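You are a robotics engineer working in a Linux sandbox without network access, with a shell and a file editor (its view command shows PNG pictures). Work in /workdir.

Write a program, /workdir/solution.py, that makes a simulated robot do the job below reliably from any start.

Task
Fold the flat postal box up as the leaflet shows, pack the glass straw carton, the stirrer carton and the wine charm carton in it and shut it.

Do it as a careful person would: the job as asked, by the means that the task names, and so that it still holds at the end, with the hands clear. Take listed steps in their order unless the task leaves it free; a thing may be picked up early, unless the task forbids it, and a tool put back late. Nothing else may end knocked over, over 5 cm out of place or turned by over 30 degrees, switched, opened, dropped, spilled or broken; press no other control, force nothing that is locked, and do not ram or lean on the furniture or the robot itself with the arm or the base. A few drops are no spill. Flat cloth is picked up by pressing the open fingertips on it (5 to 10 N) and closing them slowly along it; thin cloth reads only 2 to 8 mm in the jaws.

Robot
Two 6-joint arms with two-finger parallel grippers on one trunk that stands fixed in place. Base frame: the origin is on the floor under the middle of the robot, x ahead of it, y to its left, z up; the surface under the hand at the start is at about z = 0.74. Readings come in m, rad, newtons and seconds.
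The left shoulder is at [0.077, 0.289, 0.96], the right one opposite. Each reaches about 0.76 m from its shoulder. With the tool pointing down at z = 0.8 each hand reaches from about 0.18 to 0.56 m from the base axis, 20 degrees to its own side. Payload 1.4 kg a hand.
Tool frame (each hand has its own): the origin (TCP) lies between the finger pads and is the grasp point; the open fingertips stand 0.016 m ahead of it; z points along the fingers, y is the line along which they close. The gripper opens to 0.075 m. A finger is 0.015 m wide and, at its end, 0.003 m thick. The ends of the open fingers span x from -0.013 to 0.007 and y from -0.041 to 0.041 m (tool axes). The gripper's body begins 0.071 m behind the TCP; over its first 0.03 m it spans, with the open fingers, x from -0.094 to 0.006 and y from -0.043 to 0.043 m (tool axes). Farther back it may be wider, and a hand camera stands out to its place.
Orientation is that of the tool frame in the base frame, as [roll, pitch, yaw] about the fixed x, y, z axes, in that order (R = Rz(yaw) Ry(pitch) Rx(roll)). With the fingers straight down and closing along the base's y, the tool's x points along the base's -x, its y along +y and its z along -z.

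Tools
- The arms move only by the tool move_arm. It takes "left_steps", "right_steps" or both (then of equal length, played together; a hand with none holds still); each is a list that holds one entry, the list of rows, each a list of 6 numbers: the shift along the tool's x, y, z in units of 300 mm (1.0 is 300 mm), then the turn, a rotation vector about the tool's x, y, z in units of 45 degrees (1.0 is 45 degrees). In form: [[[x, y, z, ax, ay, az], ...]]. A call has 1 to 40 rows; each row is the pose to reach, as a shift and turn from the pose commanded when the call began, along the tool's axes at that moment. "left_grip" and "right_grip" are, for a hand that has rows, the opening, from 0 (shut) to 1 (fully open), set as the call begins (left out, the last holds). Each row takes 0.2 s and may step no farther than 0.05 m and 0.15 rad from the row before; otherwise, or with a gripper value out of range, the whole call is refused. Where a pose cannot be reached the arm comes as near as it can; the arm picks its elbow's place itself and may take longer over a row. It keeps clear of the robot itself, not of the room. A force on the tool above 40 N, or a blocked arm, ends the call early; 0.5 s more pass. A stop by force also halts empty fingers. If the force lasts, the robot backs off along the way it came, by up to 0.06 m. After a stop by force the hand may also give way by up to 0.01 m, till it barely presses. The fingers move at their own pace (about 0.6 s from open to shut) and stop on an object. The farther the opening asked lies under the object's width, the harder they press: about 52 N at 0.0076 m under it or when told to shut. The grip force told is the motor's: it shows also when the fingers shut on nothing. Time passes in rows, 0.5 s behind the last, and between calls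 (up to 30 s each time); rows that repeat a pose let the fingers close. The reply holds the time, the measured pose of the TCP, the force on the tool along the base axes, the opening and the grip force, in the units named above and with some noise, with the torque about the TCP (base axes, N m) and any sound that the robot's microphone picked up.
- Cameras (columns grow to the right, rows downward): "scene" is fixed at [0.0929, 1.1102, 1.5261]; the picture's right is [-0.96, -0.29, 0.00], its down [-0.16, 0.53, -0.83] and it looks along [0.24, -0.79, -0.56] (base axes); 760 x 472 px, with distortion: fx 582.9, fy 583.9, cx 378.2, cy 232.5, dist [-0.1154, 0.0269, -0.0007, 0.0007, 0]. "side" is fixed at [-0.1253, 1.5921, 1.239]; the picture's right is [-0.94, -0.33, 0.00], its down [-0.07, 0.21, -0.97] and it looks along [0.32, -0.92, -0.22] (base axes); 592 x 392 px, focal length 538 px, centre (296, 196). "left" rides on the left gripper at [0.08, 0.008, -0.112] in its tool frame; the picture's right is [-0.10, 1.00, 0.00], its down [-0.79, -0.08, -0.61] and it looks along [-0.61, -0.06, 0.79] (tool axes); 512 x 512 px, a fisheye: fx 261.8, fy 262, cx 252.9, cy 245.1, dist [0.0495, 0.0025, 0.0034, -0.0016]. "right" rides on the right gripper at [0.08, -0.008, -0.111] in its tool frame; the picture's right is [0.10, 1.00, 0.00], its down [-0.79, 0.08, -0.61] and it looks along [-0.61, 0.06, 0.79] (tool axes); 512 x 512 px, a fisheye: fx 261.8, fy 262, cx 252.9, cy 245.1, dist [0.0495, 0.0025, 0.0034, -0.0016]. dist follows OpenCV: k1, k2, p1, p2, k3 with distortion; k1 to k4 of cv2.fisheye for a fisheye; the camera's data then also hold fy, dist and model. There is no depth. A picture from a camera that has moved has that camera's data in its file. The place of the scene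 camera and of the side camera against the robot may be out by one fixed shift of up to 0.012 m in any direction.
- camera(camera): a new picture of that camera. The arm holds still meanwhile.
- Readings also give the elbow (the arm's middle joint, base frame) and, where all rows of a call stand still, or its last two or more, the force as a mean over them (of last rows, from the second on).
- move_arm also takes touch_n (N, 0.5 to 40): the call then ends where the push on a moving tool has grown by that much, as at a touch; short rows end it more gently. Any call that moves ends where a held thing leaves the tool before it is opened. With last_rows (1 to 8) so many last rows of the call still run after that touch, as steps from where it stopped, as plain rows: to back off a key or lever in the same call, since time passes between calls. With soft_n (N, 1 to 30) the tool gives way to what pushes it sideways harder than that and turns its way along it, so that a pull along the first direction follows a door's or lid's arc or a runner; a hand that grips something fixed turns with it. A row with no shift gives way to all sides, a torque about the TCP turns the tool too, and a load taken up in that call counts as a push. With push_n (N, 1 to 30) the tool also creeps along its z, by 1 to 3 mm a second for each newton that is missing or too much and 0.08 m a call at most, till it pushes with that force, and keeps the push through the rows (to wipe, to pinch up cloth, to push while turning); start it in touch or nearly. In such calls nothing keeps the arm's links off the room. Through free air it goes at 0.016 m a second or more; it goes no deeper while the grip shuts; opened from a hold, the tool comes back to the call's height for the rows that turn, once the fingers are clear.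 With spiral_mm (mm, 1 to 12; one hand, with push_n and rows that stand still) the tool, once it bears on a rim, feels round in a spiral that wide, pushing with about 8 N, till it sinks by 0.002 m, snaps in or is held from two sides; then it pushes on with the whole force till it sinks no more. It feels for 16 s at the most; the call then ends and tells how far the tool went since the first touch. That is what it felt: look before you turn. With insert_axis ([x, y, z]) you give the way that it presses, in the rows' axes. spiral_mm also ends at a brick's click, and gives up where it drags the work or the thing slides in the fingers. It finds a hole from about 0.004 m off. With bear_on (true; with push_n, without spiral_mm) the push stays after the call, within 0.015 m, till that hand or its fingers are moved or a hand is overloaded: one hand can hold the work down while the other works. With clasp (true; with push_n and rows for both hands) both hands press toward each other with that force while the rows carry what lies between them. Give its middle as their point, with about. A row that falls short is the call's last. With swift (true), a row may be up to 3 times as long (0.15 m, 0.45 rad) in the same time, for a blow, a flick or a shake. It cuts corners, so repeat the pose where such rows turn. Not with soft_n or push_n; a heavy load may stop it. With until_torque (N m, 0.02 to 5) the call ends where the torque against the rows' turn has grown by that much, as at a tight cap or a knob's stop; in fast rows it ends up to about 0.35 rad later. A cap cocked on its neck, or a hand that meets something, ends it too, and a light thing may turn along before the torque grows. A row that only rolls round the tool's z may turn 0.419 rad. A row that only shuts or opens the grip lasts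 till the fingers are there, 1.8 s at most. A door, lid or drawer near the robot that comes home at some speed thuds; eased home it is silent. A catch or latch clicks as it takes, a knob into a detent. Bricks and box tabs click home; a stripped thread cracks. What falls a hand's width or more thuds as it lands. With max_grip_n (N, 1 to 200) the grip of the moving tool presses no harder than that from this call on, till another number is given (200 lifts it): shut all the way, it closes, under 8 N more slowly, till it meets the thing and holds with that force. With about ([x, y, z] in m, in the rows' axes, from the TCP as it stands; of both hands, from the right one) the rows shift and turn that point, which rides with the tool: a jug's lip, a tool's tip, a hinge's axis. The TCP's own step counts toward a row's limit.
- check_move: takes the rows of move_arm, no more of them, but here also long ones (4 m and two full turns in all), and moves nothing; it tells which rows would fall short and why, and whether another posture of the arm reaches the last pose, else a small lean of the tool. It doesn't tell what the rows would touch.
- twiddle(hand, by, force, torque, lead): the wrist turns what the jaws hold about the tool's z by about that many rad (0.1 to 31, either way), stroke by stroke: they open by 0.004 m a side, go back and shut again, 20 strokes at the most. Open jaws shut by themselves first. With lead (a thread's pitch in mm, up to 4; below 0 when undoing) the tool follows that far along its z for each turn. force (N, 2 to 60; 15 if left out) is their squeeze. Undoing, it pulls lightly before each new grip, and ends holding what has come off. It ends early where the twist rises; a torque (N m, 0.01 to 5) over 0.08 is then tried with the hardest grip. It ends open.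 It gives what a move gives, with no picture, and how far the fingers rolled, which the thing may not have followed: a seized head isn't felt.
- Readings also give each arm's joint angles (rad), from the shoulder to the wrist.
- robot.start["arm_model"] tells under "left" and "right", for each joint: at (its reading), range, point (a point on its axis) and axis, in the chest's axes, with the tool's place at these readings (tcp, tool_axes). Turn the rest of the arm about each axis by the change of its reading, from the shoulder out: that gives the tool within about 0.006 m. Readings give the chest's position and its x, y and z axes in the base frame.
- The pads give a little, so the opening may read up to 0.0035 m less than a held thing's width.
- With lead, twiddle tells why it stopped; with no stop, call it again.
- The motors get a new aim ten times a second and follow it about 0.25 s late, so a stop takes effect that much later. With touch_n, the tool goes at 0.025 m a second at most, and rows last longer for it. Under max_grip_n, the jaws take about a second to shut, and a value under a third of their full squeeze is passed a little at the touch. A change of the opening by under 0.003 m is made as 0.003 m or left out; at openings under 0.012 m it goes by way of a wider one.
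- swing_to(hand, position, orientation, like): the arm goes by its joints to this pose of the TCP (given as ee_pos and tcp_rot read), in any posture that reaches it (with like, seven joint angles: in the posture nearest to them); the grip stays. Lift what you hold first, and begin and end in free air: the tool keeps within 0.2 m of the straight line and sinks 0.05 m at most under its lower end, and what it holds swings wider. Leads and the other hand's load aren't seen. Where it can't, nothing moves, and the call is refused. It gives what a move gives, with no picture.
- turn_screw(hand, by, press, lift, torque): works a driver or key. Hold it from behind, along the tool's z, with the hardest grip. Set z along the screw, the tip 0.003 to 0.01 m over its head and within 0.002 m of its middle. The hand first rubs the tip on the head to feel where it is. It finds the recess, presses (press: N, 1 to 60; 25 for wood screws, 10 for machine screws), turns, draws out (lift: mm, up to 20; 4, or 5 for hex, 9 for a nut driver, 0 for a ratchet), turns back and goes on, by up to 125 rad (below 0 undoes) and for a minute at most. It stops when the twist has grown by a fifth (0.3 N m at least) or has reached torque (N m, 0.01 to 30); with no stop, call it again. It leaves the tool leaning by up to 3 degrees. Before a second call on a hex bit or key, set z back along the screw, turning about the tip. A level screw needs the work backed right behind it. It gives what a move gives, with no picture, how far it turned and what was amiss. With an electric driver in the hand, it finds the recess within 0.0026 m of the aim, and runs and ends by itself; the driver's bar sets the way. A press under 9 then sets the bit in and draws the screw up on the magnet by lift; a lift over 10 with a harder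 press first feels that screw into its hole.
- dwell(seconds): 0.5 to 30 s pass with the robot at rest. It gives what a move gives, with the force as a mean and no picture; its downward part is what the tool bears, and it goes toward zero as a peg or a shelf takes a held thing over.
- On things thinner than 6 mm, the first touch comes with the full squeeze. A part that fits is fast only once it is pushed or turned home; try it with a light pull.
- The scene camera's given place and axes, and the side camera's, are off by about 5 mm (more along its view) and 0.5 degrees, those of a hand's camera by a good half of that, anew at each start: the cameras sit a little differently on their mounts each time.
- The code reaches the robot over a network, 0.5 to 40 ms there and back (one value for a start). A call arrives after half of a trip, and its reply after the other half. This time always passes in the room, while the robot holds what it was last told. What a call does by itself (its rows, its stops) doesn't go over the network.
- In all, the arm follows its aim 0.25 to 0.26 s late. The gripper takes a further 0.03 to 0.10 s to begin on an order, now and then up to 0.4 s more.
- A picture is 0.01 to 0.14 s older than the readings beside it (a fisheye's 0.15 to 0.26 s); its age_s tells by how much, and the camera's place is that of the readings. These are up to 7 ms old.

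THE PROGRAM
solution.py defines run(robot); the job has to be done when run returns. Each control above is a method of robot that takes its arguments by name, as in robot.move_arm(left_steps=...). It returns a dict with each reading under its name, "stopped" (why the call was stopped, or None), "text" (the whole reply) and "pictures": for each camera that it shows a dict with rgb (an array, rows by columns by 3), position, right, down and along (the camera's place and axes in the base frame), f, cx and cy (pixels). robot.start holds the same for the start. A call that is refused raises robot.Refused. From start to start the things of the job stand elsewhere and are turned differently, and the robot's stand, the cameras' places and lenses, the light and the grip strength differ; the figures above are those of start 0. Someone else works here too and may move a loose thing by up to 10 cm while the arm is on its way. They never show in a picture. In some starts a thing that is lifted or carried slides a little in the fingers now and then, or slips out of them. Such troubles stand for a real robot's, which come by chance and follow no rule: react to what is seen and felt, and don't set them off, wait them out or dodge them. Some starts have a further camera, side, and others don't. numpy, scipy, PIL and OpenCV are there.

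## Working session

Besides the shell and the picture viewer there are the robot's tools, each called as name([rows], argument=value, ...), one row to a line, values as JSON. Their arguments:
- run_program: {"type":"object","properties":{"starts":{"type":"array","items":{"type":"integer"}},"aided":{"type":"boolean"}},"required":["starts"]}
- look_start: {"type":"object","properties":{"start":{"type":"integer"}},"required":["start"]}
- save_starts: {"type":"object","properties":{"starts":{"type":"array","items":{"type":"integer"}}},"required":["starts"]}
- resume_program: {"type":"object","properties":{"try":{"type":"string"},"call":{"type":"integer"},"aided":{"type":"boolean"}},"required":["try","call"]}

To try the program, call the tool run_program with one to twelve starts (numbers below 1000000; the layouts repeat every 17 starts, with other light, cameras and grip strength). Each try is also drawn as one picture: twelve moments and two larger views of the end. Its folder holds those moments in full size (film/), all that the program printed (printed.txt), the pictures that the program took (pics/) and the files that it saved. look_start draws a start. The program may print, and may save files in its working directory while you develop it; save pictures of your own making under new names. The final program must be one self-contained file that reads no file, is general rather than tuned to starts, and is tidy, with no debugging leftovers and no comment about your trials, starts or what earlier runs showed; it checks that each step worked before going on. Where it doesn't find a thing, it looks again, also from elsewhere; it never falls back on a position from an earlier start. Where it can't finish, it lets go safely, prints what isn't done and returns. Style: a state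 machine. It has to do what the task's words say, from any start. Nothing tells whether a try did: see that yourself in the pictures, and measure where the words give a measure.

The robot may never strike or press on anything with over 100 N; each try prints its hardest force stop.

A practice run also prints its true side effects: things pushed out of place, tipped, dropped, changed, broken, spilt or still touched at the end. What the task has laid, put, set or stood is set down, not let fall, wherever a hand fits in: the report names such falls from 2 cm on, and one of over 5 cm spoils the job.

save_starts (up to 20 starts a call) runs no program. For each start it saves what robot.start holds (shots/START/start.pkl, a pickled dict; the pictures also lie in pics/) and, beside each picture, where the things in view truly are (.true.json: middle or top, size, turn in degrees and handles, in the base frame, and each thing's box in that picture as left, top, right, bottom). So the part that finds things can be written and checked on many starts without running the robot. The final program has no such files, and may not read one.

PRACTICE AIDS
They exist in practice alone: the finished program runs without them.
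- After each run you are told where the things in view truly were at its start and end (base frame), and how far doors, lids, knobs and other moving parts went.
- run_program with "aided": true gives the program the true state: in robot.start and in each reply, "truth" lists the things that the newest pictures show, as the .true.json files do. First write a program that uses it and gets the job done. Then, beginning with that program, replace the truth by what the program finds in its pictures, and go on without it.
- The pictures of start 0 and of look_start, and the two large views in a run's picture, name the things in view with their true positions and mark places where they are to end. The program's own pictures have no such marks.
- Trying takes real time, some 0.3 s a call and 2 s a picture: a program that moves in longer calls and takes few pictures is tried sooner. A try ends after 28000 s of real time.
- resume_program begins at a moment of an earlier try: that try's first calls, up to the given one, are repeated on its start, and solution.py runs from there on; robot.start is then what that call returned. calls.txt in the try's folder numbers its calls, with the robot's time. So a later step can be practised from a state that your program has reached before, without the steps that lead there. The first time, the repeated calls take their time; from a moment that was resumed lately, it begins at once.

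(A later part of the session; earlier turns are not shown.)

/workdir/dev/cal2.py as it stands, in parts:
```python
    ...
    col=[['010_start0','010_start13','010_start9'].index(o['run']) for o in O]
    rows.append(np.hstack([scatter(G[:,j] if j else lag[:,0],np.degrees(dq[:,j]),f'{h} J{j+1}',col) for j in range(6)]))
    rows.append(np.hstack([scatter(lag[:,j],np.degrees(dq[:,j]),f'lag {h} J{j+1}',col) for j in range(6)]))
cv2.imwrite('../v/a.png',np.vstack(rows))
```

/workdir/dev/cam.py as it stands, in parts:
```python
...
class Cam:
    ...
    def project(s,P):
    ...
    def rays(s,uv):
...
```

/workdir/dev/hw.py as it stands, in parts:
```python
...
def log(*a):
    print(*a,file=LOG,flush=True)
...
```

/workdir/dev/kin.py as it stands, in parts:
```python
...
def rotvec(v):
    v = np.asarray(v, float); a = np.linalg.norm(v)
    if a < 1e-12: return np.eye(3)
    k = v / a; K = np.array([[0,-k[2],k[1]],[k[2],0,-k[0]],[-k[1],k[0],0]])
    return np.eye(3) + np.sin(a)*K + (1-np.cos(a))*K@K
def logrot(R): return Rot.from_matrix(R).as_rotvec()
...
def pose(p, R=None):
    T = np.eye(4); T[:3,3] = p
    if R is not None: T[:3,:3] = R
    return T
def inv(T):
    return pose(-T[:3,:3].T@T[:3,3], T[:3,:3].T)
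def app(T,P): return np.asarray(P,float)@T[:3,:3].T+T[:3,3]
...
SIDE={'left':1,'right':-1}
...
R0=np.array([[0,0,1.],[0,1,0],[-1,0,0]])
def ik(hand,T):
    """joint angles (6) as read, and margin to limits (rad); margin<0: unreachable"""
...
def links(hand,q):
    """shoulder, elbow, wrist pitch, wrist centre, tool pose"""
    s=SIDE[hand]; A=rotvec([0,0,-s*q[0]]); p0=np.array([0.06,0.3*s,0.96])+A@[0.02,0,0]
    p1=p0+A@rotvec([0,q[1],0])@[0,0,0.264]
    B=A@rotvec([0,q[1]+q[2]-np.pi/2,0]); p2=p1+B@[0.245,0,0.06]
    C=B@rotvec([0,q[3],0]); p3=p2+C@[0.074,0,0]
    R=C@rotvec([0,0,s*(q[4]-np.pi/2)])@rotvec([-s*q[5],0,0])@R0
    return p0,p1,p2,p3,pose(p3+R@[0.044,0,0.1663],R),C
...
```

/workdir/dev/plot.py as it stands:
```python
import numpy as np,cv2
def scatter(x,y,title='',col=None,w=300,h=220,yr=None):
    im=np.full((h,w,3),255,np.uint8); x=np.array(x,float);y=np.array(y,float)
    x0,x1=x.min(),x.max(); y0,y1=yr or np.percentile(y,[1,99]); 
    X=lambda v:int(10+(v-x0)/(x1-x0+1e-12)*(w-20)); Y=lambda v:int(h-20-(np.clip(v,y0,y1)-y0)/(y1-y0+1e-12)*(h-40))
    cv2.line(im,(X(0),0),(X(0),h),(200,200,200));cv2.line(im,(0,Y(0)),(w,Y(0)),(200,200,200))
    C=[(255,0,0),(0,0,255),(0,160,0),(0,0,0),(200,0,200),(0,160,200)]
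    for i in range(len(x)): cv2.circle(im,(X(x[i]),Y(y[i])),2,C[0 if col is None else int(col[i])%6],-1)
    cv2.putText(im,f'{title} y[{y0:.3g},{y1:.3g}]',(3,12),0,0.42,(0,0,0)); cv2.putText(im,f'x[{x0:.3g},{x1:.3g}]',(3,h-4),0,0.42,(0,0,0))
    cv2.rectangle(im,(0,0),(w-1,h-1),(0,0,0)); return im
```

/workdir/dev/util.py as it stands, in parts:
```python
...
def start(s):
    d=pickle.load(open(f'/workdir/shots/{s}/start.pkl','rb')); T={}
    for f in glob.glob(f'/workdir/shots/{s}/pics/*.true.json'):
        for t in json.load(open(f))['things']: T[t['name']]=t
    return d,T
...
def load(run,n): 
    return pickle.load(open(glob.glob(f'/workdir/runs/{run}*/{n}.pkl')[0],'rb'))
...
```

View /workdir/v/leaf.png

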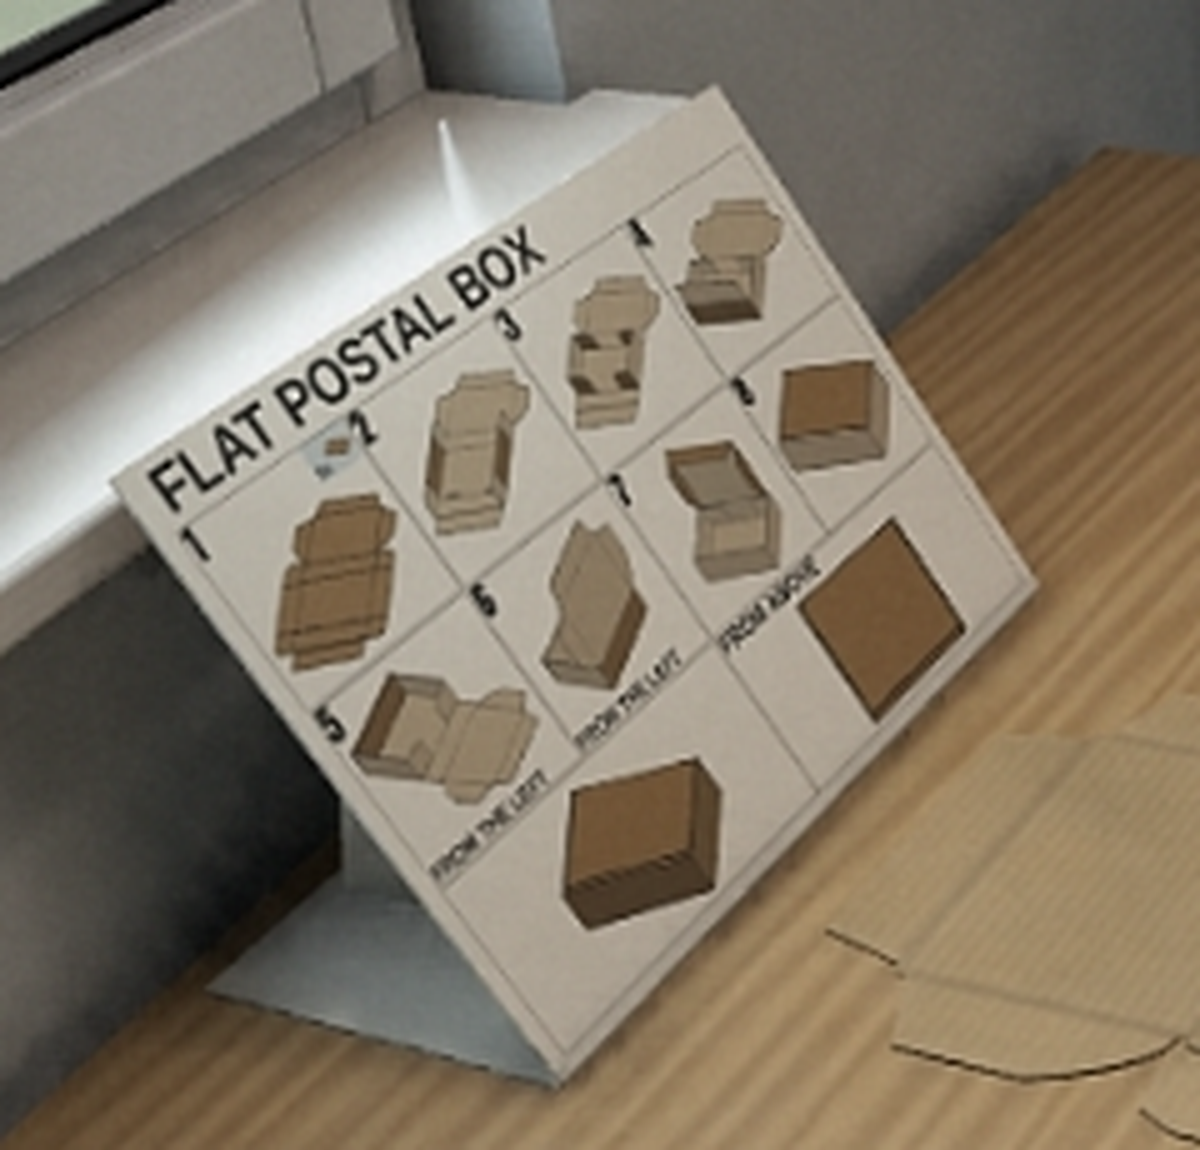

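```bash
cd /workdir; python3 - <<'E'
import json,glob
for f in glob.glob('shots/0/pics/*scene*.true.json'):
    d=json.load(open(f))
    print({k:v for k,v in d.items() if k!='things'})
    for t in d['things']: print(t)
E
```

```text
{'time_s': 0.0}
{'name': 'flat postal box', 'centre': [0.393, 0.166, 0.741], 'size': [0.203, 0.153, 0.003], 'yaw': -92.0, 'tilt': 0, 'foot_top_z': [0.74, 0.743], 'box': [321, 250, 419, 322]}
{'name': 'glass straw carton', 'centre': [0.25, -0.158, 0.753], 'size': [0.125, 0.04, 0.019], 'yaw': 71.0, 'tilt': 0, 'foot_top_z': [0.744, 0.763], 'box': [445, 198, 484, 229]}
{'name': 'flat postal box inside', 'top': [0.395, 0.166, 0.743], 'size': [0.176, 0.116], 'yaw': -92.0}
{'name': 'stirrer carton', 'centre': [0.319, -0.185, 0.753], 'size': [0.115, 0.034, 0.018], 'yaw': 68.0, 'tilt': 0, 'foot_top_z': [0.744, 0.762], 'box': [422, 190, 458, 218]}
{'name': 'wine charm carton', 'centre': [0.387, -0.213, 0.754], 'size': [0.075, 0.045, 0.02], 'yaw': 65.0, 'tilt': 0, 'foot_top_z': [0.744, 0.764], 'box': [411, 184, 432, 206]}
{'name': 'white order tray', 'centre': [0.319, -0.185, 0.746], 'size': [0.18, 0.24, 0.012], 'yaw': 68.0, 'tilt': 0, 'foot_top_z': [0.74, 0.752], 'box': [384, 178, 496, 238]}
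{'name': 'flat postal box front wall', 'centre': [0.29, 0.169, 0.741], 'moves': 'turns', 'axis': [0.03, 1.0, 0.0], 'pivot': [0.317, 0.168, 0.741], 'now': -0.0, 'shut_open': [90.0, 0.0], 'box': [391, 263, 443, 328]}
{'name': 'flat postal box wall top', 'centre': [0.26, 0.17, 0.741], 'moves': 'turns', 'axis': [0.03, 1.0, 0.0], 'pivot': [0.264, 0.17, 0.741], 'now': -0.0, 'shut_open': [90.0, 0.0], 'box': [418, 268, 445, 327]}
{'name': 'flat postal box right front ear', 'centre': [0.287, 0.041, 0.741], 'handles': [[0.265, 0.046, 0.741]], 'moves': 'turns', 'axis': [0.03, 1.0, 0.0], 'pivot': [0.316, 0.039, 0.741], 'now': -0.0, 'shut_open': [90.0, 0.0], 'box': [418, 250, 448, 268]}
{'name': 'flat postal box inner wall', 'centre': [0.231, 0.171, 0.741], 'handles': [[0.213, 0.171, 0.741]], 'moves': 'turns', 'axis': [0.03, 1.0, 0.0], 'pivot': [0.257, 0.17, 0.741], 'now': 0.0, 'shut_open': [90.0, 0.0], 'box': [421, 268, 467, 332]}
{'name': 'flat postal box right side', 'centre': [0.39, 0.038, 0.741], 'moves': 'turns', 'axis': [-1.0, 0.03, 0.0], 'pivot': [0.39, 0.064, 0.741], 'now': 0.0, 'shut_open': [90.0, 0.0], 'box': [357, 239, 424, 262]}
{'name': 'flat postal box left front ear', 'centre': [0.295, 0.297, 0.741], 'handles': [[0.272, 0.287, 0.741]], 'moves': 'turns', 'axis': [0.03, 1.0, 0.0], 'pivot': [0.324, 0.297, 0.741], 'now': -0.0, 'shut_open': [90.0, 0.0], 'box': [383, 322, 418, 342]}
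{'name': 'flat postal box back wall', 'centre': [0.497, 0.162, 0.741], 'moves': 'turns', 'axis': [-0.03, -1.0, 0.0], 'pivot': [0.47, 0.163, 0.741], 'now': -0.0, 'shut_open': [90.0, 0.0], 'box': [297, 246, 356, 305]}
{'name': 'flat postal box left side', 'centre': [0.397, 0.294, 0.741], 'moves': 'turns', 'axis': [1.0, -0.03, 0.0], 'pivot': [0.397, 0.267, 0.741], 'now': 0.0, 'shut_open': [90.0, 0.0], 'box': [311, 305, 390, 339]}
{'name': 'flat postal box right back ear', 'centre': [0.492, 0.035, 0.741], 'handles': [[0.515, 0.038, 0.741]], 'moves': 'turns', 'axis': [-0.03, -1.0, 0.0], 'pivot': [0.463, 0.035, 0.741], 'now': 0.0, 'shut_open': [90.0, 0.0], 'box': [334, 236, 364, 251]}
{'name': 'flat postal box left back ear', 'centre': [0.5, 0.29, 0.741], 'handles': [[0.522, 0.279, 0.741]], 'moves': 'turns', 'axis': [-0.03, -1.0, 0.0], 'pivot': [0.471, 0.292, 0.741], 'now': 0.0, 'shut_open': [90.0, 0.0], 'box': [288, 300, 322, 321]}
```

```bash
cd /workdir/dev; cat > cal3.py <<'E'
from util import *
from scipy.optimize import least_squares
import os
if os.path.getsize('cal1.pkl')>1e7:
    out=pickle.load(open('cal1.pkl','rb'))
    for o in out: o['cam']={k:v for k,v in o['cam'].items() if k!='rgb'}
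    pickle.dump(out,open('cal1.pkl','wb'))
out=pickle.load(open('cal1.pkl','rb'))
def grav(h,q):
    p0,p1,p2,p3,T,C=links(h,q); s=SIDE[h]; y=C[:,1]
    ax=np.array([[0,0,-s],y,y,y,s*C[:,2],-s*T[:3,2]]); pt=[np.array([0.06,0.3*s,0.96]),p0,p1,p2,p3,p3]
    ms=[(1,1.3,(p0+p1)/2),(2,0.9,(p1+p2)/2),(3,0.45,(p2+p3)/2),(4,0.35,p3+T[:3,2]*0.02),(5,0.65,app(T,[-0.038,0,-0.09]))]
    return np.array([sum(ax[j]@np.cross(c-pt[j],[0,0,-9.81*m]) for k,m,c in ms if k>=j) for j in range(6)])
for o in out:
    o['q']=ik(o['h'],o['Tm'])[0]; o['G']=grav(o['h'],o['q']); o['lag']=ik(o['h'],o['cmd'])[0]-o['q']
    o['L']=np.linalg.cholesky(np.linalg.inv(np.linalg.inv(o['H'])+np.diag([0.0005**2]*3+[0.001**2]*3))).T
def small(d): return pose(d[:3],rotvec(d[3:]))
def fit(O,feats,extra=()):
    nf=len(feats); n=6+6+6*nf+6*len(extra)
    def pred(x,o):
        dq=x[:6].copy()
        for i,f in enumerate(feats): dq+=x[12+6*i:18+6*i]*f(o)
        T=links(o['h'],o['q']+dq)[4]@small(x[6:12])
        if 'base' in extra: T=small(x[-6:])@T
        return T
    def res(x,raw=False):
        R=[];RR=[]
        for o in O:
            E=pred(x,o)@inv(o['Tt']); c=np.array(o['cam']['position']); d=np.r_[app(E,c)-c,logrot(E[:3,:3])]
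            R.append(o['L']@d); RR.append(np.r_[app(E,o['Tt'][:3,3])-o['Tt'][:3,3],d[3:]])
        if raw: return np.array(R),np.array(RR)
        return np.r_[np.concatenate(R),x/0.1]
    s=least_squares(res,np.zeros(n),loss='soft_l1',f_scale=2); R,RR=res(s.x,True)
    return s.x,R,RR
if __name__=='__main__':
  for run in ('010_start0','010_start13','010_start9'):
    for h in SIDE:
        O=[o for o in out if o['run']==run and o['h']==h and o['g']>70 and o['i']<26]
        print(run,h,len(O))
        for name,feats,ex in (('const',[],()),('grav',[lambda o:o['G']],()),('signG',[lambda o:np.tanh(o['G']/0.05)],()),('lag',[lambda o:np.tanh(o['lag']/0.003)],()),('q',[lambda o:o['q']-np.array([0,.3,1.5,1,1.57,0])],()),('base',[],('base',))):
            x,R,RR=fit(O,feats,ex)
            print(f'  {name:6s} chi {np.median(np.abs(R))*1.48:.2f} mm',np.round(np.median(np.abs(RR[:,:3]),0)*1480,1),'deg',np.round(np.degrees(np.median(np.abs(RR[:,3:]),0))*1.48,2),'dq',np.round(np.degrees(x[:6]),1),'m',np.round(x[6:9]*1e3,1),np.round(np.degrees(x[9:12]),1),np.round(np.degrees(x[12:]),2))
E
python3 cal3.py
```

```text
010_start0 left 26
  const  chi 2.21 mm [3.6 2.9 0.9] deg [0.32 0.18 0.14] dq [ 0.6  0.5 -1.8  3.6  2.3 -0. ] m [-1.3  1.3  7.6] [-0.1 -0.   0. ] []
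  grav   chi 2.09 mm [2.7 2.8 0.8] deg [0.26 0.18 0.13] dq [ 0.4  1.3 -1.9  3.1  2.3 -0.1] m [-1.5  0.9  6.1] [-0.  -0.   0.1] [-0.   -0.08  0.02  0.31 -1.26  3.8 ]
  signG  chi 2.05 mm [3.1 2.1 1. ] deg [0.23 0.08 0.13] dq [ 0.5  0.2 -0.9  3.4  2.4 -0.1] m [-1.5  0.7  7.8] [-0.   0.   0.1] [-0.    0.25 -0.93  0.29 -0.21  0.17]
  lag    chi 2.13 mm [3.  1.9 1.3] deg [0.28 0.16 0.14] dq [ 0.5  0.6 -2.   3.6  2.4 -0. ] m [-1.2  1.1  7.1] [-0.1 -0.1  0. ] [-0.25 -0.08  0.1  -0.07 -0.04  0.  ]
  q      chi 2.13 mm [2.2 2.2 0.9] deg [0.27 0.22 0.2 ] dq [ 0.7  1.2 -2.   3.   2.4 -0.1] m [-1.3  0.7  4. ] [-0.1 -0.1  0.1] [-0.47 -0.62  0.19  0.03  0.65 -0.04]
  base   chi 1.31 mm [0.8 1.  0.7] deg [0.25 0.17 0.12] dq [ 0.1  0.1  0.9  2.   2.3 -0. ] m [-1.6  0.8 -1.3] [-0.1 -0.1  0. ] [ 1.05 -0.36 -0.14 -0.23 -0.59 -0.47]
010_start0 right 24
  const  chi 2.67 mm [3.3 1.6 1.8] deg [0.29 0.3  0.32] dq [-0.2 -0.7  2.3 -2.9 -1.6 -0.9] m [ 0.8 -0.1 -2.1] [-0.  -0.5 -0.9] []
  grav   chi 2.27 mm [2.8 1.5 1.6] deg [0.42 0.27 0.22] dq [-0.1 -1.2  1.3 -2.9 -1.7 -0.9] m [ 0.8 -0.2 -1.1] [ 0.1 -0.5 -0.9] [ 0.    0.03  0.26 -0.29  0.79  1.59]
  signG  chi 2.46 mm [3.3 1.6 2.1] deg [0.35 0.19 0.26] dq [-0.2 -0.4  1.2 -2.9 -1.6 -0.9] m [ 1.  -0.2 -1. ] [ 0.  -0.5 -0.9] [-0.   -0.45  1.18  0.09  0.17  0.14]
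  lag    chi 2.32 mm [2.6 2.1 1.8] deg [0.28 0.31 0.23] dq [-0.2 -0.9  2.4 -2.9 -1.6 -0.9] m [ 1.2  0.5 -1.6] [-0.1 -0.5 -0.9] [-0.19  0.07 -0.07 -0.04 -0.11 -0.05]
  q      chi 2.24 mm [2.1 0.9 1.7] deg [0.33 0.23 0.21] dq [-0.6 -1.2  3.3 -3.5 -1.6 -0.9] m [ 0.4 -0.1  0.3] [ 0.1 -0.4 -0.9] [ 0.53 -0.75 -1.06 -0.52 -0.25  0.05]
  base   chi 1.35 mm [1.3 1.1 0.5] deg [0.14 0.11 0.19] dq [-0.4  0.9 -0.1 -1.9 -2.4 -0.9] m [ 0.5 -0.   0.3] [ 0.  -0.3 -0.9] [ 0.51 -0.56 -0.21 -0.41 -1.01 -0.26]
010_start13 left 23
  const  chi 2.77 mm [2.2 3.2 2.3] deg [0.7  0.22 0.27] dq [ 0.3 -1.   2.5 -3.7 -0.4 -0.4] m [ 1.2  0.6 -6. ] [-0.5 -0.2  0.4] []
  grav   chi 2.22 mm [1.7 3.4 1.4] deg [0.6  0.35 0.22] dq [ 0.4 -2.6  2.4 -3.2 -0.4 -0.3] m [ 0.7  1.1 -3.3] [-0.6 -0.3  0.3] [0.   0.14 0.02 0.25 0.56 7.2 ]
  signG  chi 2.89 mm [2.2 3.2 2.3] deg [0.61 0.25 0.27] dq [ 0.3 -0.5  1.2 -3.5 -0.4 -0.4] m [ 1.4  0.6 -5.8] [-0.6 -0.3  0.4] [ 0.   -0.49  1.17 -0.    0.    0.41]
  lag    chi 2.47 mm [3.  1.9 1.3] deg [0.47 0.23 0.29] dq [ 0.4 -0.9  2.6 -3.7 -0.3 -0.3] m [ 0.7  1.5 -6.8] [-0.6 -0.3  0.3] [-0.22 -0.03 -0.34 -0.24 -0.03  0.05]
  q      chi 2.07 mm [1.5 3.5 1.2] deg [0.59 0.25 0.26] dq [ 0.5 -1.4  3.1 -3.8 -0.5 -0.4] m [ 0.4  1.4 -5.3] [-0.6 -0.3  0.4] [-0.13 -0.06 -0.85 -0.52 -0.1  -0.06]
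  base   chi 1.55 mm [0.8 1.5 0.5] deg [0.29 0.19 0.19] dq [-0.1  1.2 -0.2 -2.3 -0.8 -0.5] m [ 0.4  2.8 -3.3] [-0.4 -0.1  0.5] [ 0.5   0.06 -0.2   0.07 -1.18  0.  ]
010_start13 right 25
  const  chi 1.83 mm [1.5 1.  1.1] deg [0.2  0.1  0.21] dq [-0.1  0.8 -0.9  1.1  0.9 -1.9] m [-0.2 -0.7 -3.3] [ 0.  -0.3 -1.9] []
  grav   chi 1.41 mm [1.4 1.1 0.9] deg [0.19 0.14 0.2 ] dq [-0.1  0.9 -1.1  0.9  0.9 -1.9] m [-0.2 -0.9 -2.9] [ 0.1 -0.4 -1.9] [ 0.   -0.02  0.04  0.5  -0.12 -0.48]
  signG  chi 1.66 mm [1.3 1.3 1.1] deg [0.22 0.11 0.21] dq [-0.2  0.4 -0.5  0.7  0.9 -2. ] m [ 0.1 -0.7 -2.9] [ 0.  -0.3 -2. ] [ 0.    0.39 -0.48  0.5  -0.    0.  ]
  lag    chi 1.45 mm [1.1 1.5 0.8] deg [0.2  0.1  0.14] dq [-0.1  0.7 -0.7  1.   0.9 -1.9] m [-0.6 -0.7 -2.9] [ 0.1 -0.3 -1.9] [-0.18 -0.06  0.02 -0.02 -0.02 -0.02]
  q      chi 1.54 mm [1.3 1.  0.8] deg [0.22 0.14 0.23] dq [-0.1  0.9 -1.1  1.1  0.9 -2. ] m [-0.1 -0.8 -3.1] [ 0.1 -0.4 -2. ] [-0.06 -0.06  0.04 -0.37  0.05 -0.03]
  base   chi 1.26 mm [0.6 1.1 0.7] deg [0.14 0.12 0.23] dq [-0.1  0.5  0.1  0.7  0.6 -1.8] m [-0.2 -1.5 -6.3] [ 0.  -0.4 -1.8] [ 0.75 -0.11 -0.21 -0.25 -0.56  0.16]
010_start9 left 20
  const  chi 2.45 mm [2.6 1.4 1.6] deg [0.33 0.41 0.2 ] dq [ 0.3 -1.3  2.9 -4.1 -0.  -0.2] m [-6.6  1.3  2.1] [-0.4 -0.1  0.2] []
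  grav   chi 2.02 mm [1.5 2.  2.2] deg [0.4  0.48 0.19] dq [ 0.4 -2.6  2.4 -3.7  0.  -0.1] m [-6.8  1.6  3.9] [-0.4 -0.1  0.1] [0.   0.14 0.14 0.04 0.66 4.07]
  signG  chi 2.46 mm [2.1 1.4 1.7] deg [0.4  0.48 0.18] dq [ 0.3 -0.7  1.4 -3.9  0.  -0.2] m [-6.4  1.5  2.6] [-0.4 -0.1  0.2] [ 0.   -0.66  1.41 -0.03  0.08  0.41]
  lag    chi 2.10 mm [2.7 1.9 1.6] deg [0.22 0.36 0.12] dq [ 0.4 -1.2  2.9 -4.   0.  -0.1] m [-6.4  1.6  2. ] [-0.4 -0.2  0.1] [-0.07  0.03 -0.14 -0.08 -0.03 -0.12]
  q      chi 1.95 mm [1.7 1.5 2. ] deg [0.39 0.38 0.16] dq [ 0.5 -1.4  3.5 -4.2  0.  -0.1] m [-6.6  1.9  1.7] [-0.3 -0.1  0.1] [-0.1  -0.14 -0.72 -0.12 -0.15 -0.09]
  base   chi 1.42 mm [0.4 0.6 0.9] deg [0.21 0.25 0.16] dq [-0.  -0.5  0.8 -2.4 -0.3 -0.3] m [-6.6  2.2  6. ] [-0.3 -0.1  0.3] [ 0.2   0.15 -0.34  0.19 -0.73 -0.  ]
010_start9 right 23
  const  chi 2.39 mm [1.7 2.2 2.8] deg [0.17 0.19 0.23] dq [-0.7  1.1 -1.2  2.4  0.3 -1. ] m [ 1.9 -0.   1.9] [-0.5 -0.1 -1. ] []
  grav   chi 2.54 mm [1.5 2.2 2.7] deg [0.23 0.28 0.29] dq [-0.7  1.4 -1.7  2.2  0.3 -1. ] m [ 1.6 -0.5  2.2] [-0.5 -0.1 -1. ] [ 0.   -0.03  0.09  0.43  0.05 -0.75]
  signG  chi 2.42 mm [1.4 2.1 3. ] deg [0.18 0.17 0.26] dq [-0.7  0.5 -0.6  2.   0.2 -1. ] m [ 1.9 -0.2  2.4] [-0.5 -0.1 -1. ] [ 0.    0.53 -0.56  0.46  0.06 -0.04]
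  lag    chi 1.84 mm [0.9 1.1 2.5] deg [0.25 0.19 0.16] dq [-0.7  1.1 -1.1  2.3  0.3 -1. ] m [ 1.6 -0.2  2.5] [-0.5 -0.1 -1. ] [-0.19 -0.12 -0.14 -0.13  0.06 -0.07]
  q      chi 2.38 mm [1.7 1.8 2.7] deg [0.21 0.24 0.25] dq [-0.7  1.3 -1.4  2.5  0.3 -1. ] m [ 1.9 -0.2  1.8] [-0.5 -0.1 -1. ] [-0.02 -0.05  0.16 -0.19  0.02 -0.07]
  base   chi 1.47 mm [1.1 1.1 0.9] deg [0.13 0.24 0.22] dq [-0.3  1.   0.   1.7 -0.3 -0.6] m [ 2.  -0.5 -0.7] [-0.5 -0.1 -0.6] [ 1.29 -0.42 -0.24 -0.47 -0.99  0.08]
```

```bash
cd /workdir/dev; cat > cal4.py <<'E'
from cal3 import *
def chain(h,q,E):
    """E: (7,6) small transforms before each joint / at the tool, in base axes at zero pose"""
    s=SIDE[h]
    T=pose([0.06,0.3*s,0.96])@small(E[0])@pose([0,0,0],rotvec([0,0,-s*q[0]]))
    T=T@pose([0.02,0,0])@small(E[1])@pose([0,0,0],rotvec([0,q[1],0]))
    T=T@pose([0,0,0.264])@small(E[2])@pose([0,0,0],rotvec([0,q[2]-np.pi/2,0]))
    T=T@pose([0.245,0,0.06])@small(E[3])@pose([0,0,0],rotvec([0,q[3],0]))
    T=T@pose([0.074,0,0])@small(E[4])@pose([0,0,0],rotvec([0,0,s*(q[4]-np.pi/2)]))
    T=T@small(E[5])@pose([0,0,0],rotvec([-s*q[5],0,0])@R0)
    return T@pose([0.044,0,0.1663])@small(E[6])
def design(o):
    h,q=o['h'],o['q']; c=np.array(o['cam']['position']); T0=o['Tm']; cols=[]
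    Tz=chain(h,q,np.zeros((7,6)))
    def d(T): D=T@inv(Tz); return np.r_[app(D,c)-c,logrot(D[:3,:3])]/1e-5
    Jq=np.stack([d(chain(h,q+e*1e-5,np.zeros((7,6)))) for e in np.eye(6)],1)
    Jg=np.stack([d(chain(h,q,e.reshape(7,6)*1e-5)) for e in np.eye(42)],1)
    D=o['Tt']@inv(T0); y=np.r_[app(D,c)-c,logrot(D[:3,:3])]
    return Jq,Jg,y
for o in out: o['Jq'],o['Jg'],o['y']=design(o)
groups=[[o for o in out if o['run']==run and o['h']==h and o['g']>70 and o['i']<26] for run in ('010_start0','010_start13','010_start9') for h in SIDE]
def A_of(o): return np.hstack([o['Jq'],o['Jg'],o['Jq']*np.tanh(o['lag']/0.003),o['Jq']*o['G']])
names=['dq','base t','base r','link t','link r','tool t','tool r','lash','grav','noise t','noise r']
def prior(s):
    e=np.zeros((7,6)); e[0]=[s[1]]*3+[s[2]]*3; e[1:6]=[s[3]]*3+[s[4]]*3; e[6]=[s[5]]*3+[s[6]]*3
    return np.r_[[s[0]]*6,e.ravel(),[s[7]]*6,[s[8]]*6]
def nll(ls,ret=False):
    s=np.exp(ls); P=prior(s); tot=0; X=[]
    for O in groups:
        W=[np.linalg.cholesky(np.linalg.inv(np.linalg.inv(o['H'])*4+np.diag([s[9]**2]*3+[s[10]**2]*3))).T for o in O]
        A=np.vstack([w@o['A'] for w,o in zip(W,O)])*P; y=np.concatenate([w@o['y'] for w,o in zip(W,O)])
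        M=A.T@A+np.eye(len(P)); x=np.linalg.solve(M,A.T@y); r=y-A@x
        tot+=0.5*(r@r+x@x)+0.5*np.linalg.slogdet(M)[1]-sum(np.log(np.diag(w)).sum() for w in W); X.append(x*P)
    return X if ret else tot
for o in out: o['A']=A_of(o)
from scipy.optimize import minimize
s0=np.log([0.03,0.005,0.005,0.002,0.005,0.003,0.005,0.002,0.002,0.0005,0.001])
if __name__=='__main__':
  for it in range(2):
    r=minimize(nll,s0,method='L-BFGS-B',bounds=[(-11,0)]*11); s0=r.x; print(r.fun,dict(zip(names,np.round(np.exp(r.x)*1e3,2))))
    X=nll(r.x,True)
    for g,(O,x) in enumerate(zip(groups,X)):
        R=[]
        for o in O:
            e=o['y']-o['A']@x; c=np.array(o['cam']['position']); R.append(np.r_[e[:3]+np.cross(e[3:],o['Tm'][:3,3]-c),e[3:]])
        R=np.array(R); groups[g]=[o for o,e in zip(O,R) if np.linalg.norm(e[:3])<0.004]
        if it: print(len(O),'rms',R.std(0)*1e3,'\n  dq',np.degrees(x[:6]),'base',x[6:12]*1e3,'tool',x[42:48]*1e3,'\n  lash',x[48:54]*1e3,'grav',x[54:]*1e3); print(np.round(x[12:42].reshape(5,6)*1e3,0).astype(int).tolist())
E
python3 cal4.py
```

```text
-4908.433001881194 {'dq': np.float64(21.38), 'base t': np.float64(5.22), 'base r': np.float64(10.83), 'link t': np.float64(0.02), 'link r': np.float64(0.02), 'tool t': np.float64(2.73), 'tool r': np.float64(4.45), 'lash': np.float64(1.56), 'grav': np.float64(3.11), 'noise t': np.float64(0.33), 'noise r': np.float64(0.02)}
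-4908.433023670723 {'dq': np.float64(21.38), 'base t': np.float64(5.22), 'base r': np.float64(10.83), 'link t': np.float64(0.02), 'link r': np.float64(0.02), 'tool t': np.float64(2.73), 'tool r': np.float64(4.45), 'lash': np.float64(1.55), 'grav': np.float64(3.11), 'noise t': np.float64(0.33), 'noise r': np.float64(0.02)}
26 rms [0.59  0.75  0.477 2.503 1.921 1.637] 
  dq [0.567 0.2   0.282 1.913 2.272 0.024] base [  9.685  -1.189  -1.759  -3.86  -11.079  -2.538] tool [-1.785  0.598 -0.098 -2.742 -1.184 -0.088] 
  lash [-3.577 -1.117  0.486  0.349 -1.426 -0.245] grav [0.    0.419 1.027 5.628 3.057 0.281]
[[0, 0, 0, 0, 0, 0], [0, 0, 0, 0, 0, 0], [0, 0, 0, 0, 0, 0], [0, 0, 0, 0, 0, 0], [0, 0, 0, 0, 0, 0]]
24 rms [0.692 0.415 0.56  1.738 1.618 1.737] 
  dq [-0.487  0.404 -0.083 -1.893 -2.42  -1.69 ] base [ -8.731  -3.407  -1.482  -5.518 -19.58   -2.182] tool [ 0.558  0.786  0.796  0.759 -6.341 -1.37 ] 
  lash [-3.464 -0.799 -0.309 -0.084 -1.38  -0.167] grav [0.    0.828 0.253 4.487 2.456 0.197]
[[0, 0, 0, 0, 0, 0], [0, 0, 0, 0, 0, 0], [0, 0, 0, 0, 0, 0], [0, 0, 0, 0, 0, 0], [0, 0, 0, 0, 0, 0]]
23 rms [0.529 0.858 0.569 3.081 2.047 1.604] 
  dq [-0.016  0.512 -0.5   -1.986 -0.64  -0.915] base [-10.608   1.119  -3.108   0.302 -18.742   0.072] tool [ 0.208  2.397 -2.666 -6.705 -2.461  0.411] 
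  lash [-3.43   0.084  0.311 -0.445 -1.11  -0.426] grav [0.    0.758 0.634 4.9   4.39  0.409]
[[0, 0, 0, 0, 0, 0], [0, 0, 0, 0, 0, 0], [0, 0, 0, 0, 0, 0], [0, 0, 0, 0, 0, 0], [0, 0, 0, 0, 0, 0]]
25 rms [0.491 0.443 0.463 1.893 1.996 1.886] 
  dq [ 0.101  0.095  0.058  0.447  0.53  -3.359] base [  4.686   2.289  -1.017  -2.545 -10.84    0.45 ] tool [-1.059 -0.138 -4.961  0.886 -5.286 -2.524] 
  lash [-3.32  -1.118 -0.145 -0.359 -1.203 -0.098] grav [ 0.     0.547  1.511  3.449  2.509 -0.019]
[[0, 0, 0, 0, 0, 0], [0, 0, 0, 0, 0, 0], [0, 0, 0, 0, 0, 0], [0, 0, 0, 0, 0, 0], [0, 0, 0, 0, 0, 0]]
20 rms [0.414 0.587 0.662 2.373 3.02  2.145] 
  dq [ 0.016 -1.139  0.678 -2.14  -0.156 -0.543] base [ -8.193  -0.761  -5.301   2.494 -12.661  -0.07 ] tool [-6.708  2.193  5.766 -3.632 -2.498  0.154] 
  lash [-2.857 -0.096 -0.413 -1.022 -1.097 -0.971] grav [ 0.     1.485 -0.047  4.619  1.765 -0.001]
[[0, 0, 0, 0, 0, 0], [0, 0, 0, 0, 0, 0], [0, 0, 0, 0, 0, 0], [0, 0, 0, 0, 0, 0], [0, 0, 0, 0, 0, 0]]
23 rms [0.714 0.661 0.685 1.798 3.288 1.287] 
  dq [-0.196  0.947 -0.078  1.414 -0.306 -1.163] base [  6.411  -0.089   0.964  -5.464 -16.431  -0.879] tool [ 1.966  0.012  0.766 -8.385 -2.339 -0.881] 
  lash [-3.176 -0.913  0.039  0.333 -0.486 -0.619] grav [0.    0.188 0.947 3.07  2.727 0.112]
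[[0, 0, 0, 0, 0, 0], [0, 0, 0, 0, 0, 0], [0, 0, 0, 0, 0, 0], [0, 0, 0, 0, 0, 0], [0, 0, 0, 0, 0, 0]]
```

```bash
cd /workdir/dev; cat > cal5.py <<'E'
from cal3 import *
from plot import *
rows=[]
for h in SIDE:
    O=[o for o in out if o['h']==h and o['i']<26]
    G=np.array([o['G'] for o in O]); lag=np.array([o['lag'] for o in O]); col=[['010_start0','010_start13','010_start9'].index(o['run']) for o in O]
    rows.append(np.hstack([scatter(G[:,j] if j else np.arange(len(O)),lag[:,j]*1e3,f'{h} J{j+1}',col,yr=(-20,20)) for j in range(6)]))
cv2.imwrite('../v/a.png',np.vstack(rows))
ims=[]
for run in ('010_start0','010_start13','010_start9'):
    r=[]
    for n in ('left03','left27','right03'):
        r.append(cv2.resize(load(run,n)['p']['rgb'][200:330,150:370,::-1],None,fx=2.7,fy=2.7,interpolation=cv2.INTER_CUBIC))
    ims.append(np.hstack(r))
cv2.imwrite('../v/b.png',np.vstack(ims))
E
python3 cal5.py
```

```text
(no output)
```

View /workdir/v/a.png

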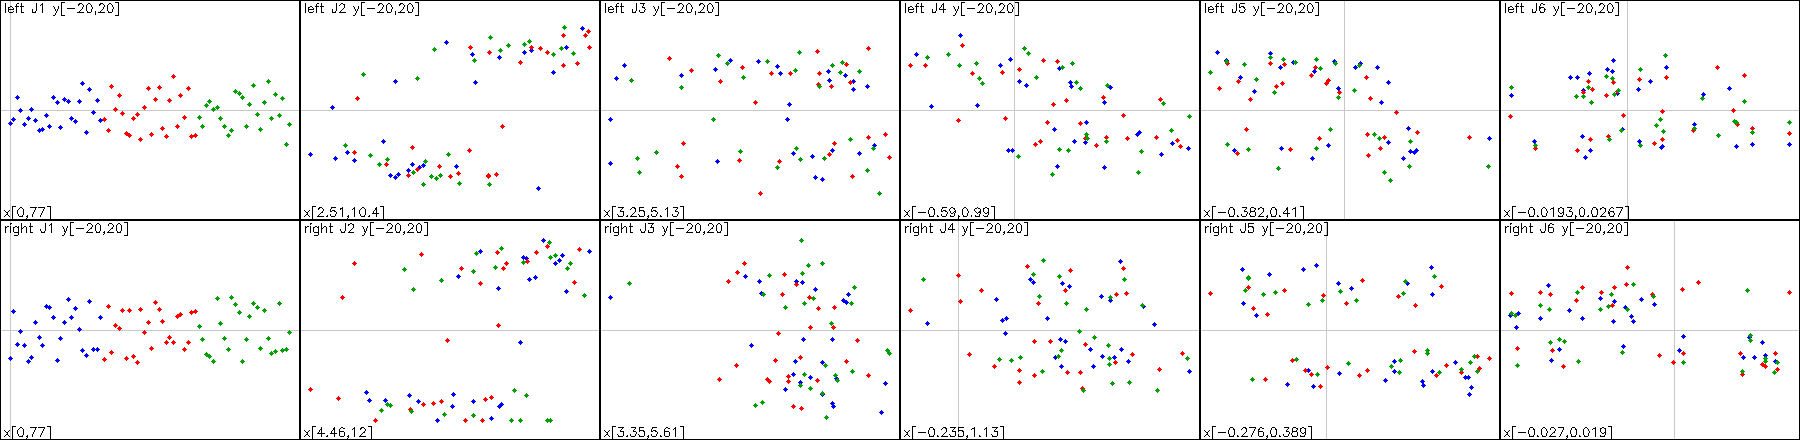

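View /workdir/v/b.png

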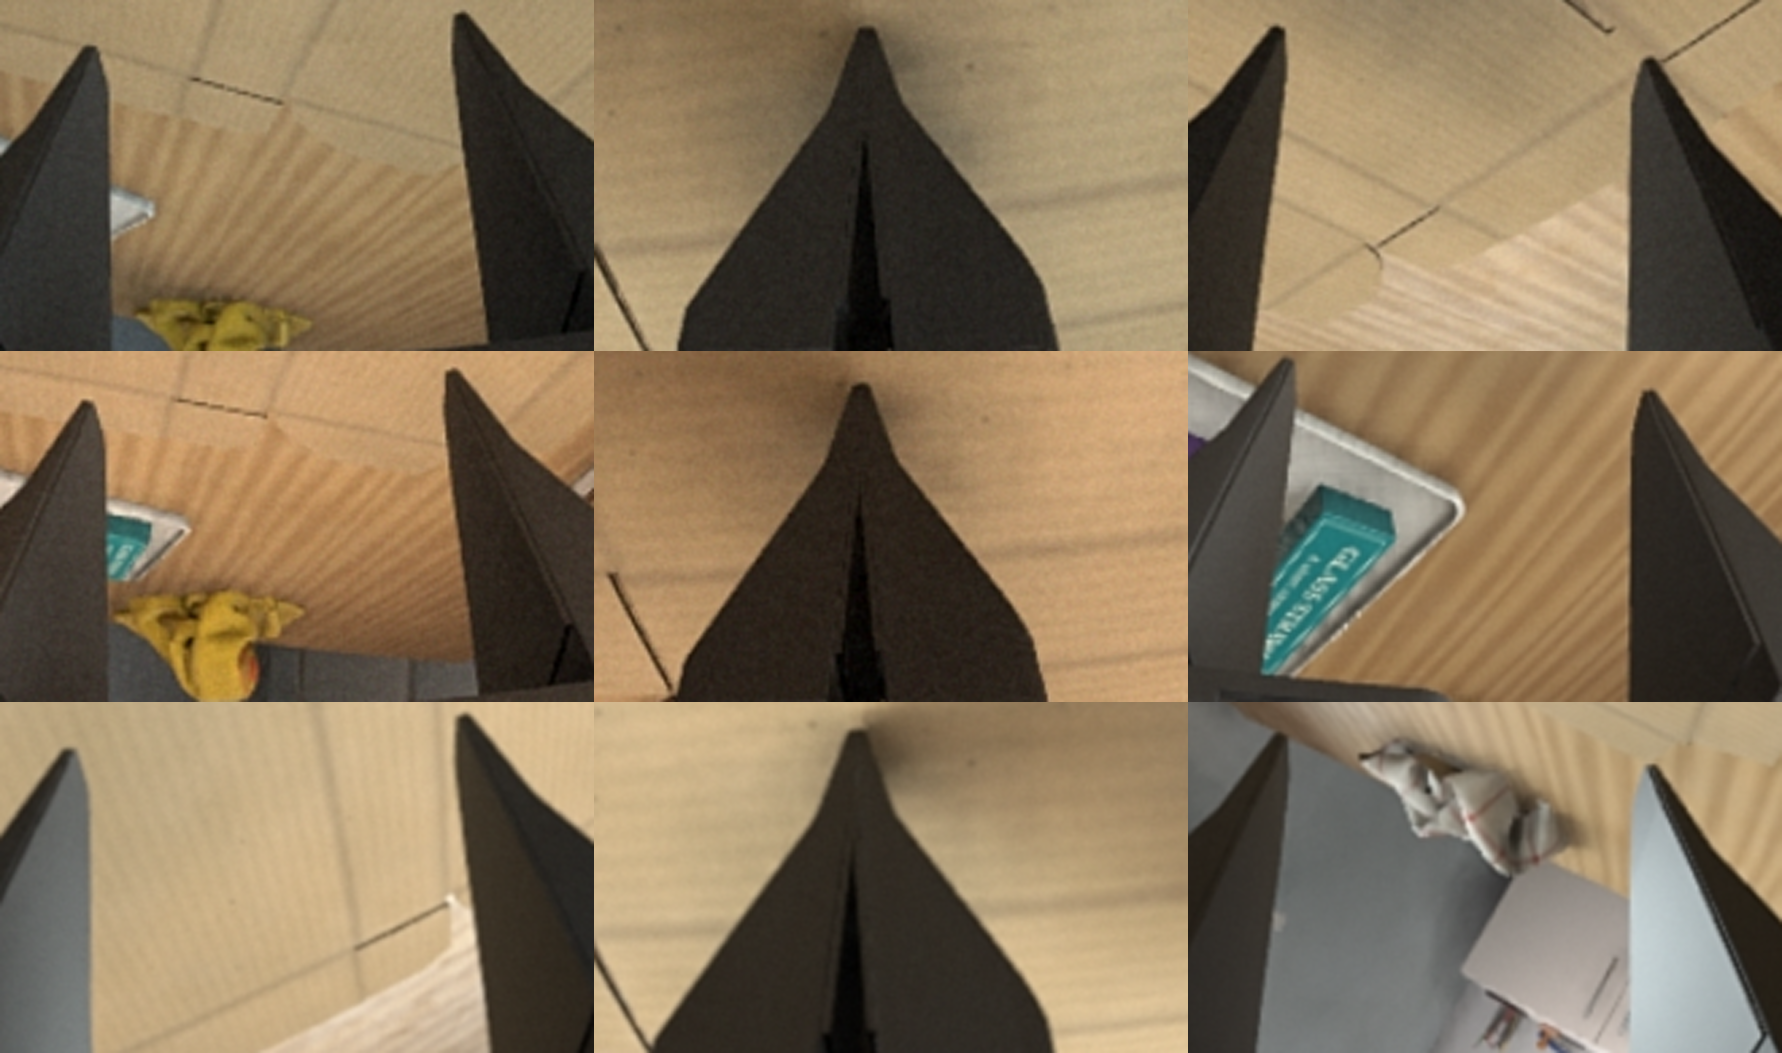

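```bash
cd /workdir/dev; cat > arm.py <<'E'
# ---- how the real arm differs from its readings
STIFF=np.array([80,80,80,40,11,10.])                 # N m per rad of command ahead of the joint
DRAG=np.array([4.5,12.5,9.,8.,8.5,6.])*1e-3          # rad by which a joint trails its command
FLEX=np.array([1.5,0.7,0.7,4.3,2.8,3.])*1e-3         # rad per N m that the readings do not show
PLAY=np.array([3.3,0.6,0.,0.2,1.1,0.4])*1e-3         # rad of backlash
ARM_MEAN=np.r_[np.zeros(6),0,0,-0.002,-0.002,-0.015,0,np.zeros(6)]
ARM_SIGMA=np.r_[0.008,0.014,0.01,0.033,0.026,0.03,0.009,0.003,0.003,0.004,0.005,0.002,0.003,0.002,0.003,[0.005]*3]
def small(d): return pose(d[:3],rotvec(d[3:]))
def weight_torque(h,q):
    p0,p1,p2,p3,T,C=links(h,q); y=C[:,1]; s=SIDE[h]
    m=np.array([1.3,0.9,0.45,0.35,0.65]); c=np.array([(p0+p1)/2,(p1+p2)/2,(p2+p3)/2,p3+T[:3,2]*0.02,app(T,[-0.038,0,-0.09])])
    out=[0.]
    for j,(a,p) in enumerate(zip((y,y,y,s*C[:,2],-s*T[:3,2]),(p0,p1,p2,p3,p3))):
        d=m[j:]@(c[j:]-p)*9.81; out.append(a[1]*d[0]-a[0]*d[1])
    return np.array(out)
def bent(h,q,sense,tau=0.):
    return q+FLEX*(weight_torque(h,q)-tau)-PLAY*sense
def real_pose(h,x,q):
    o=np.array([0.06,0.3*SIDE[h],0.96]); R=rotvec(x[9:12])
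    return pose(o+x[6:9]-R@o,R)@links(h,q+x[:6])[4]
def joints_for(h,x,T):
    o=np.array([0.06,0.3*SIDE[h],0.96]); R=rotvec(x[9:12])
    q,_=ik(h,inv(pose(o+x[6:9]-R@o,R))@T)
    return q-x[:6]
E
cat > cal6.py <<'E'
from cal3 import *
exec(open('arm.py').read())
def calib(O):
    x=ARM_MEAN.copy()
    for it in range(5):
        A=[np.diag(1/ARM_SIGMA)];Y=[(ARM_MEAN-x)/ARM_SIGMA];RR=[]
        for o in O:
            c=np.array(o['cam']['position']); q=bent(o['h'],o['q'],np.tanh(o['lag']/0.003))
            def f(x):
                E=real_pose(o['h'],x,q)@small(x[12:])@inv(o['Tt']); return np.r_[app(E,c)-c,logrot(E[:3,:3])]
            r=f(x); J=np.stack([(f(x+e*1e-5)-r)/1e-5 for e in np.eye(18)],1)
            W=np.linalg.cholesky(np.linalg.inv(np.linalg.inv(o['H'])*4+np.diag([0.0004**2]*3+[0.0005**2]*3))).T
            A.append(W@J);Y.append(-W@r); RR.append(r[:3]+np.cross(r[3:],o['Tm'][:3,3]-c))
        x=x+np.linalg.lstsq(np.vstack(A),np.concatenate(Y),rcond=None)[0]
    return x,np.array(RR)
def tips(rgb,guess):
    g=np.log(rgb.astype(np.float32).mean(2)+3); out=[]
    for u,v in guess:
        w=cv2.getRectSubPix(g,(41,41),(float(round(u)),float(round(v)+8))); w=cv2.resize(np.exp(w),None,fx=5,fy=5,interpolation=cv2.INTER_CUBIC)
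        lo,hi=np.percentile(w,5),np.percentile(w[:80],50)
        if hi<2*lo: return None
        n,lab=cv2.connectedComponents(np.uint8(w<(lo+hi)/2)); k=np.bincount(lab[-1][lab[-1]>0],minlength=1).argmax()
        ys,xs=np.nonzero(lab==k)
        if k==0 or ys.min()==0: return None
        top=np.sort(ys)[:150].mean(); m=np.abs(ys-top-8)<8
        out.append([(xs[m].mean()-102)/5+round(u),(top-102)/5+round(v)+8])
    return np.array(out)
CAL={}
for run in ('010_start0','010_start13','010_start9'):
    for h in SIDE:
        O=[o for o in out if o['run']==run and o['h']==h and o['g']>70 and o['i']<26]
        x,RR=calib(O); CAL[run[9:],h]=x
        uv=[]
        for o in O:
            p=load(run,f"{h}{o['i']:02d}")['p']; cam=Cam(p); t=tips(p['rgb'],cam.project(app(o['Tm'],[[0.006,-0.039,0.016],[0.006,0.039,0.016]])))
            if t is not None: uv.append(t)
        m=np.median(uv,0); M=small(x[12:])@inv(o['Tm']); d=cam.rays(m)@M[:3,:3].T; c=app(M,cam.pos); P=c+d*((0.016-c[2])/d[:,2])[:,None]
        print(run,h,RR.std(0)*1e3,'mount',x[12:]*1e3,len(uv),np.median(np.abs(uv-m),0).ravel(),'tips',P[:,:2].ravel()*1e3)
open('calfix.py','w').write('CAL='+repr({k:np.round(v,5).tolist() for k,v in CAL.items()})+'\n')
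E
python3 cal6.py; python3 - <<'E'
import pickle,glob
for s in (0,13,9):
    d=pickle.load(open(f'/workdir/shots/{s}/start.pkl','rb')); print(d['left_ee_pos'],d['pictures']['left']['f'],d['pictures']['left']['cx'])
print(d.keys()); print(d['text'][:1500])
E
```

```text
010_start0 left [0.58  0.859 0.444] mount [-1.68   0.581 -1.05  -3.04  -1.363 -0.171] 22 [0.05  0.041 0.064 0.045] tips [  4.007 -40.433   4.14   40.067]
010_start0 right [0.676 0.431 0.573] mount [ 0.601  0.806  1.009  0.967 -6.079 -1.055] 23 [0.079 0.059 0.075 0.016] tips [  4.423 -39.31    4.541  40.575]
010_start13 left [0.52  0.833 0.6  ] mount [ 0.274  2.29  -2.859 -6.682 -2.694 -0.168] 17 [0.066 0.051 0.092 0.051] tips [  4.038 -40.108   3.736  40.699]
010_start13 right [0.506 0.451 0.496] mount [-0.719 -0.108 -5.166  1.189 -5.534 -1.634] 24 [0.091 0.023 0.125 0.035] tips [  4.461 -39.582   4.359  41.078]
010_start9 left [0.351 0.673 0.624] mount [-6.735  2.002  6.725 -4.192 -2.386 -0.235] 12 [0.108 0.033 0.125 0.023] tips [  3.527 -40.249   3.272  40.717]
010_start9 right [0.793 0.752 0.7  ] mount [ 1.876  0.098  0.879 -8.538 -1.923 -0.605] 22 [0.126 0.052 0.125 0.035] tips [  3.701 -39.56    2.962  40.696]
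[0.3169, 0.1133, 0.9544] 261.8 252.9
[0.2718, 0.0377, 0.9893] 261.8 252.9
[0.2532, 0.0982, 1.0206] 261.8 252.9
dict_keys(['stopped', 'text', 'time', 'left_ee_pos', 'left_tcp_rot', 'left_contact_force', 'left_torque', 'left_opening', 'left_grasp_force', 'left_joint angles', 'left_elbow', 'right_ee_pos', 'right_tcp_rot', 'right_contact_force', 'right_torque', 'right_opening', 'right_grasp_force', 'right_joint angles', 'right_elbow', 'chest position', 'chest axes', 'pictures', 'arm_model'])
time: 0.0
left_ee_pos: [0.2532, 0.0982, 1.0206]
left_tcp_rot: [-3.127, 0.0, 3.136]
left_contact_force: [0.3, 0.5, -0.1]
left_torque: [-0.02, 0.01, 0.0]
left_opening: 0.075
left_grasp_force: 0.1
left_joint angles: [0.698, 0.154, 0.0, 1.499, 1.48, 1.559, 0.695]
left_elbow: [0.1062, 0.261, 1.221]
right_ee_pos: [0.3176, -0.1012, 0.9547]
right_tcp_rot: [3.124, 0.005, -3.138]
right_contact_force: [0.2, -0.3, -0.4]
right_torque: [-0.03, -0.03, 0.01]
right_opening: 0.075
right_grasp_force: 0.0
right_joint angles: [0.578, 0.333, 0.0, 1.534, 1.262, 1.559, 0.574]
right_elbow: [0.1491, -0.242, 1.2091]
chest position: [0.0, -0.0, 0.96]
chest axes: [[1.0, 0.0, 0.0], [0.0, 1.0, 0.0], [0.0, 0.0, 1.0]]
```

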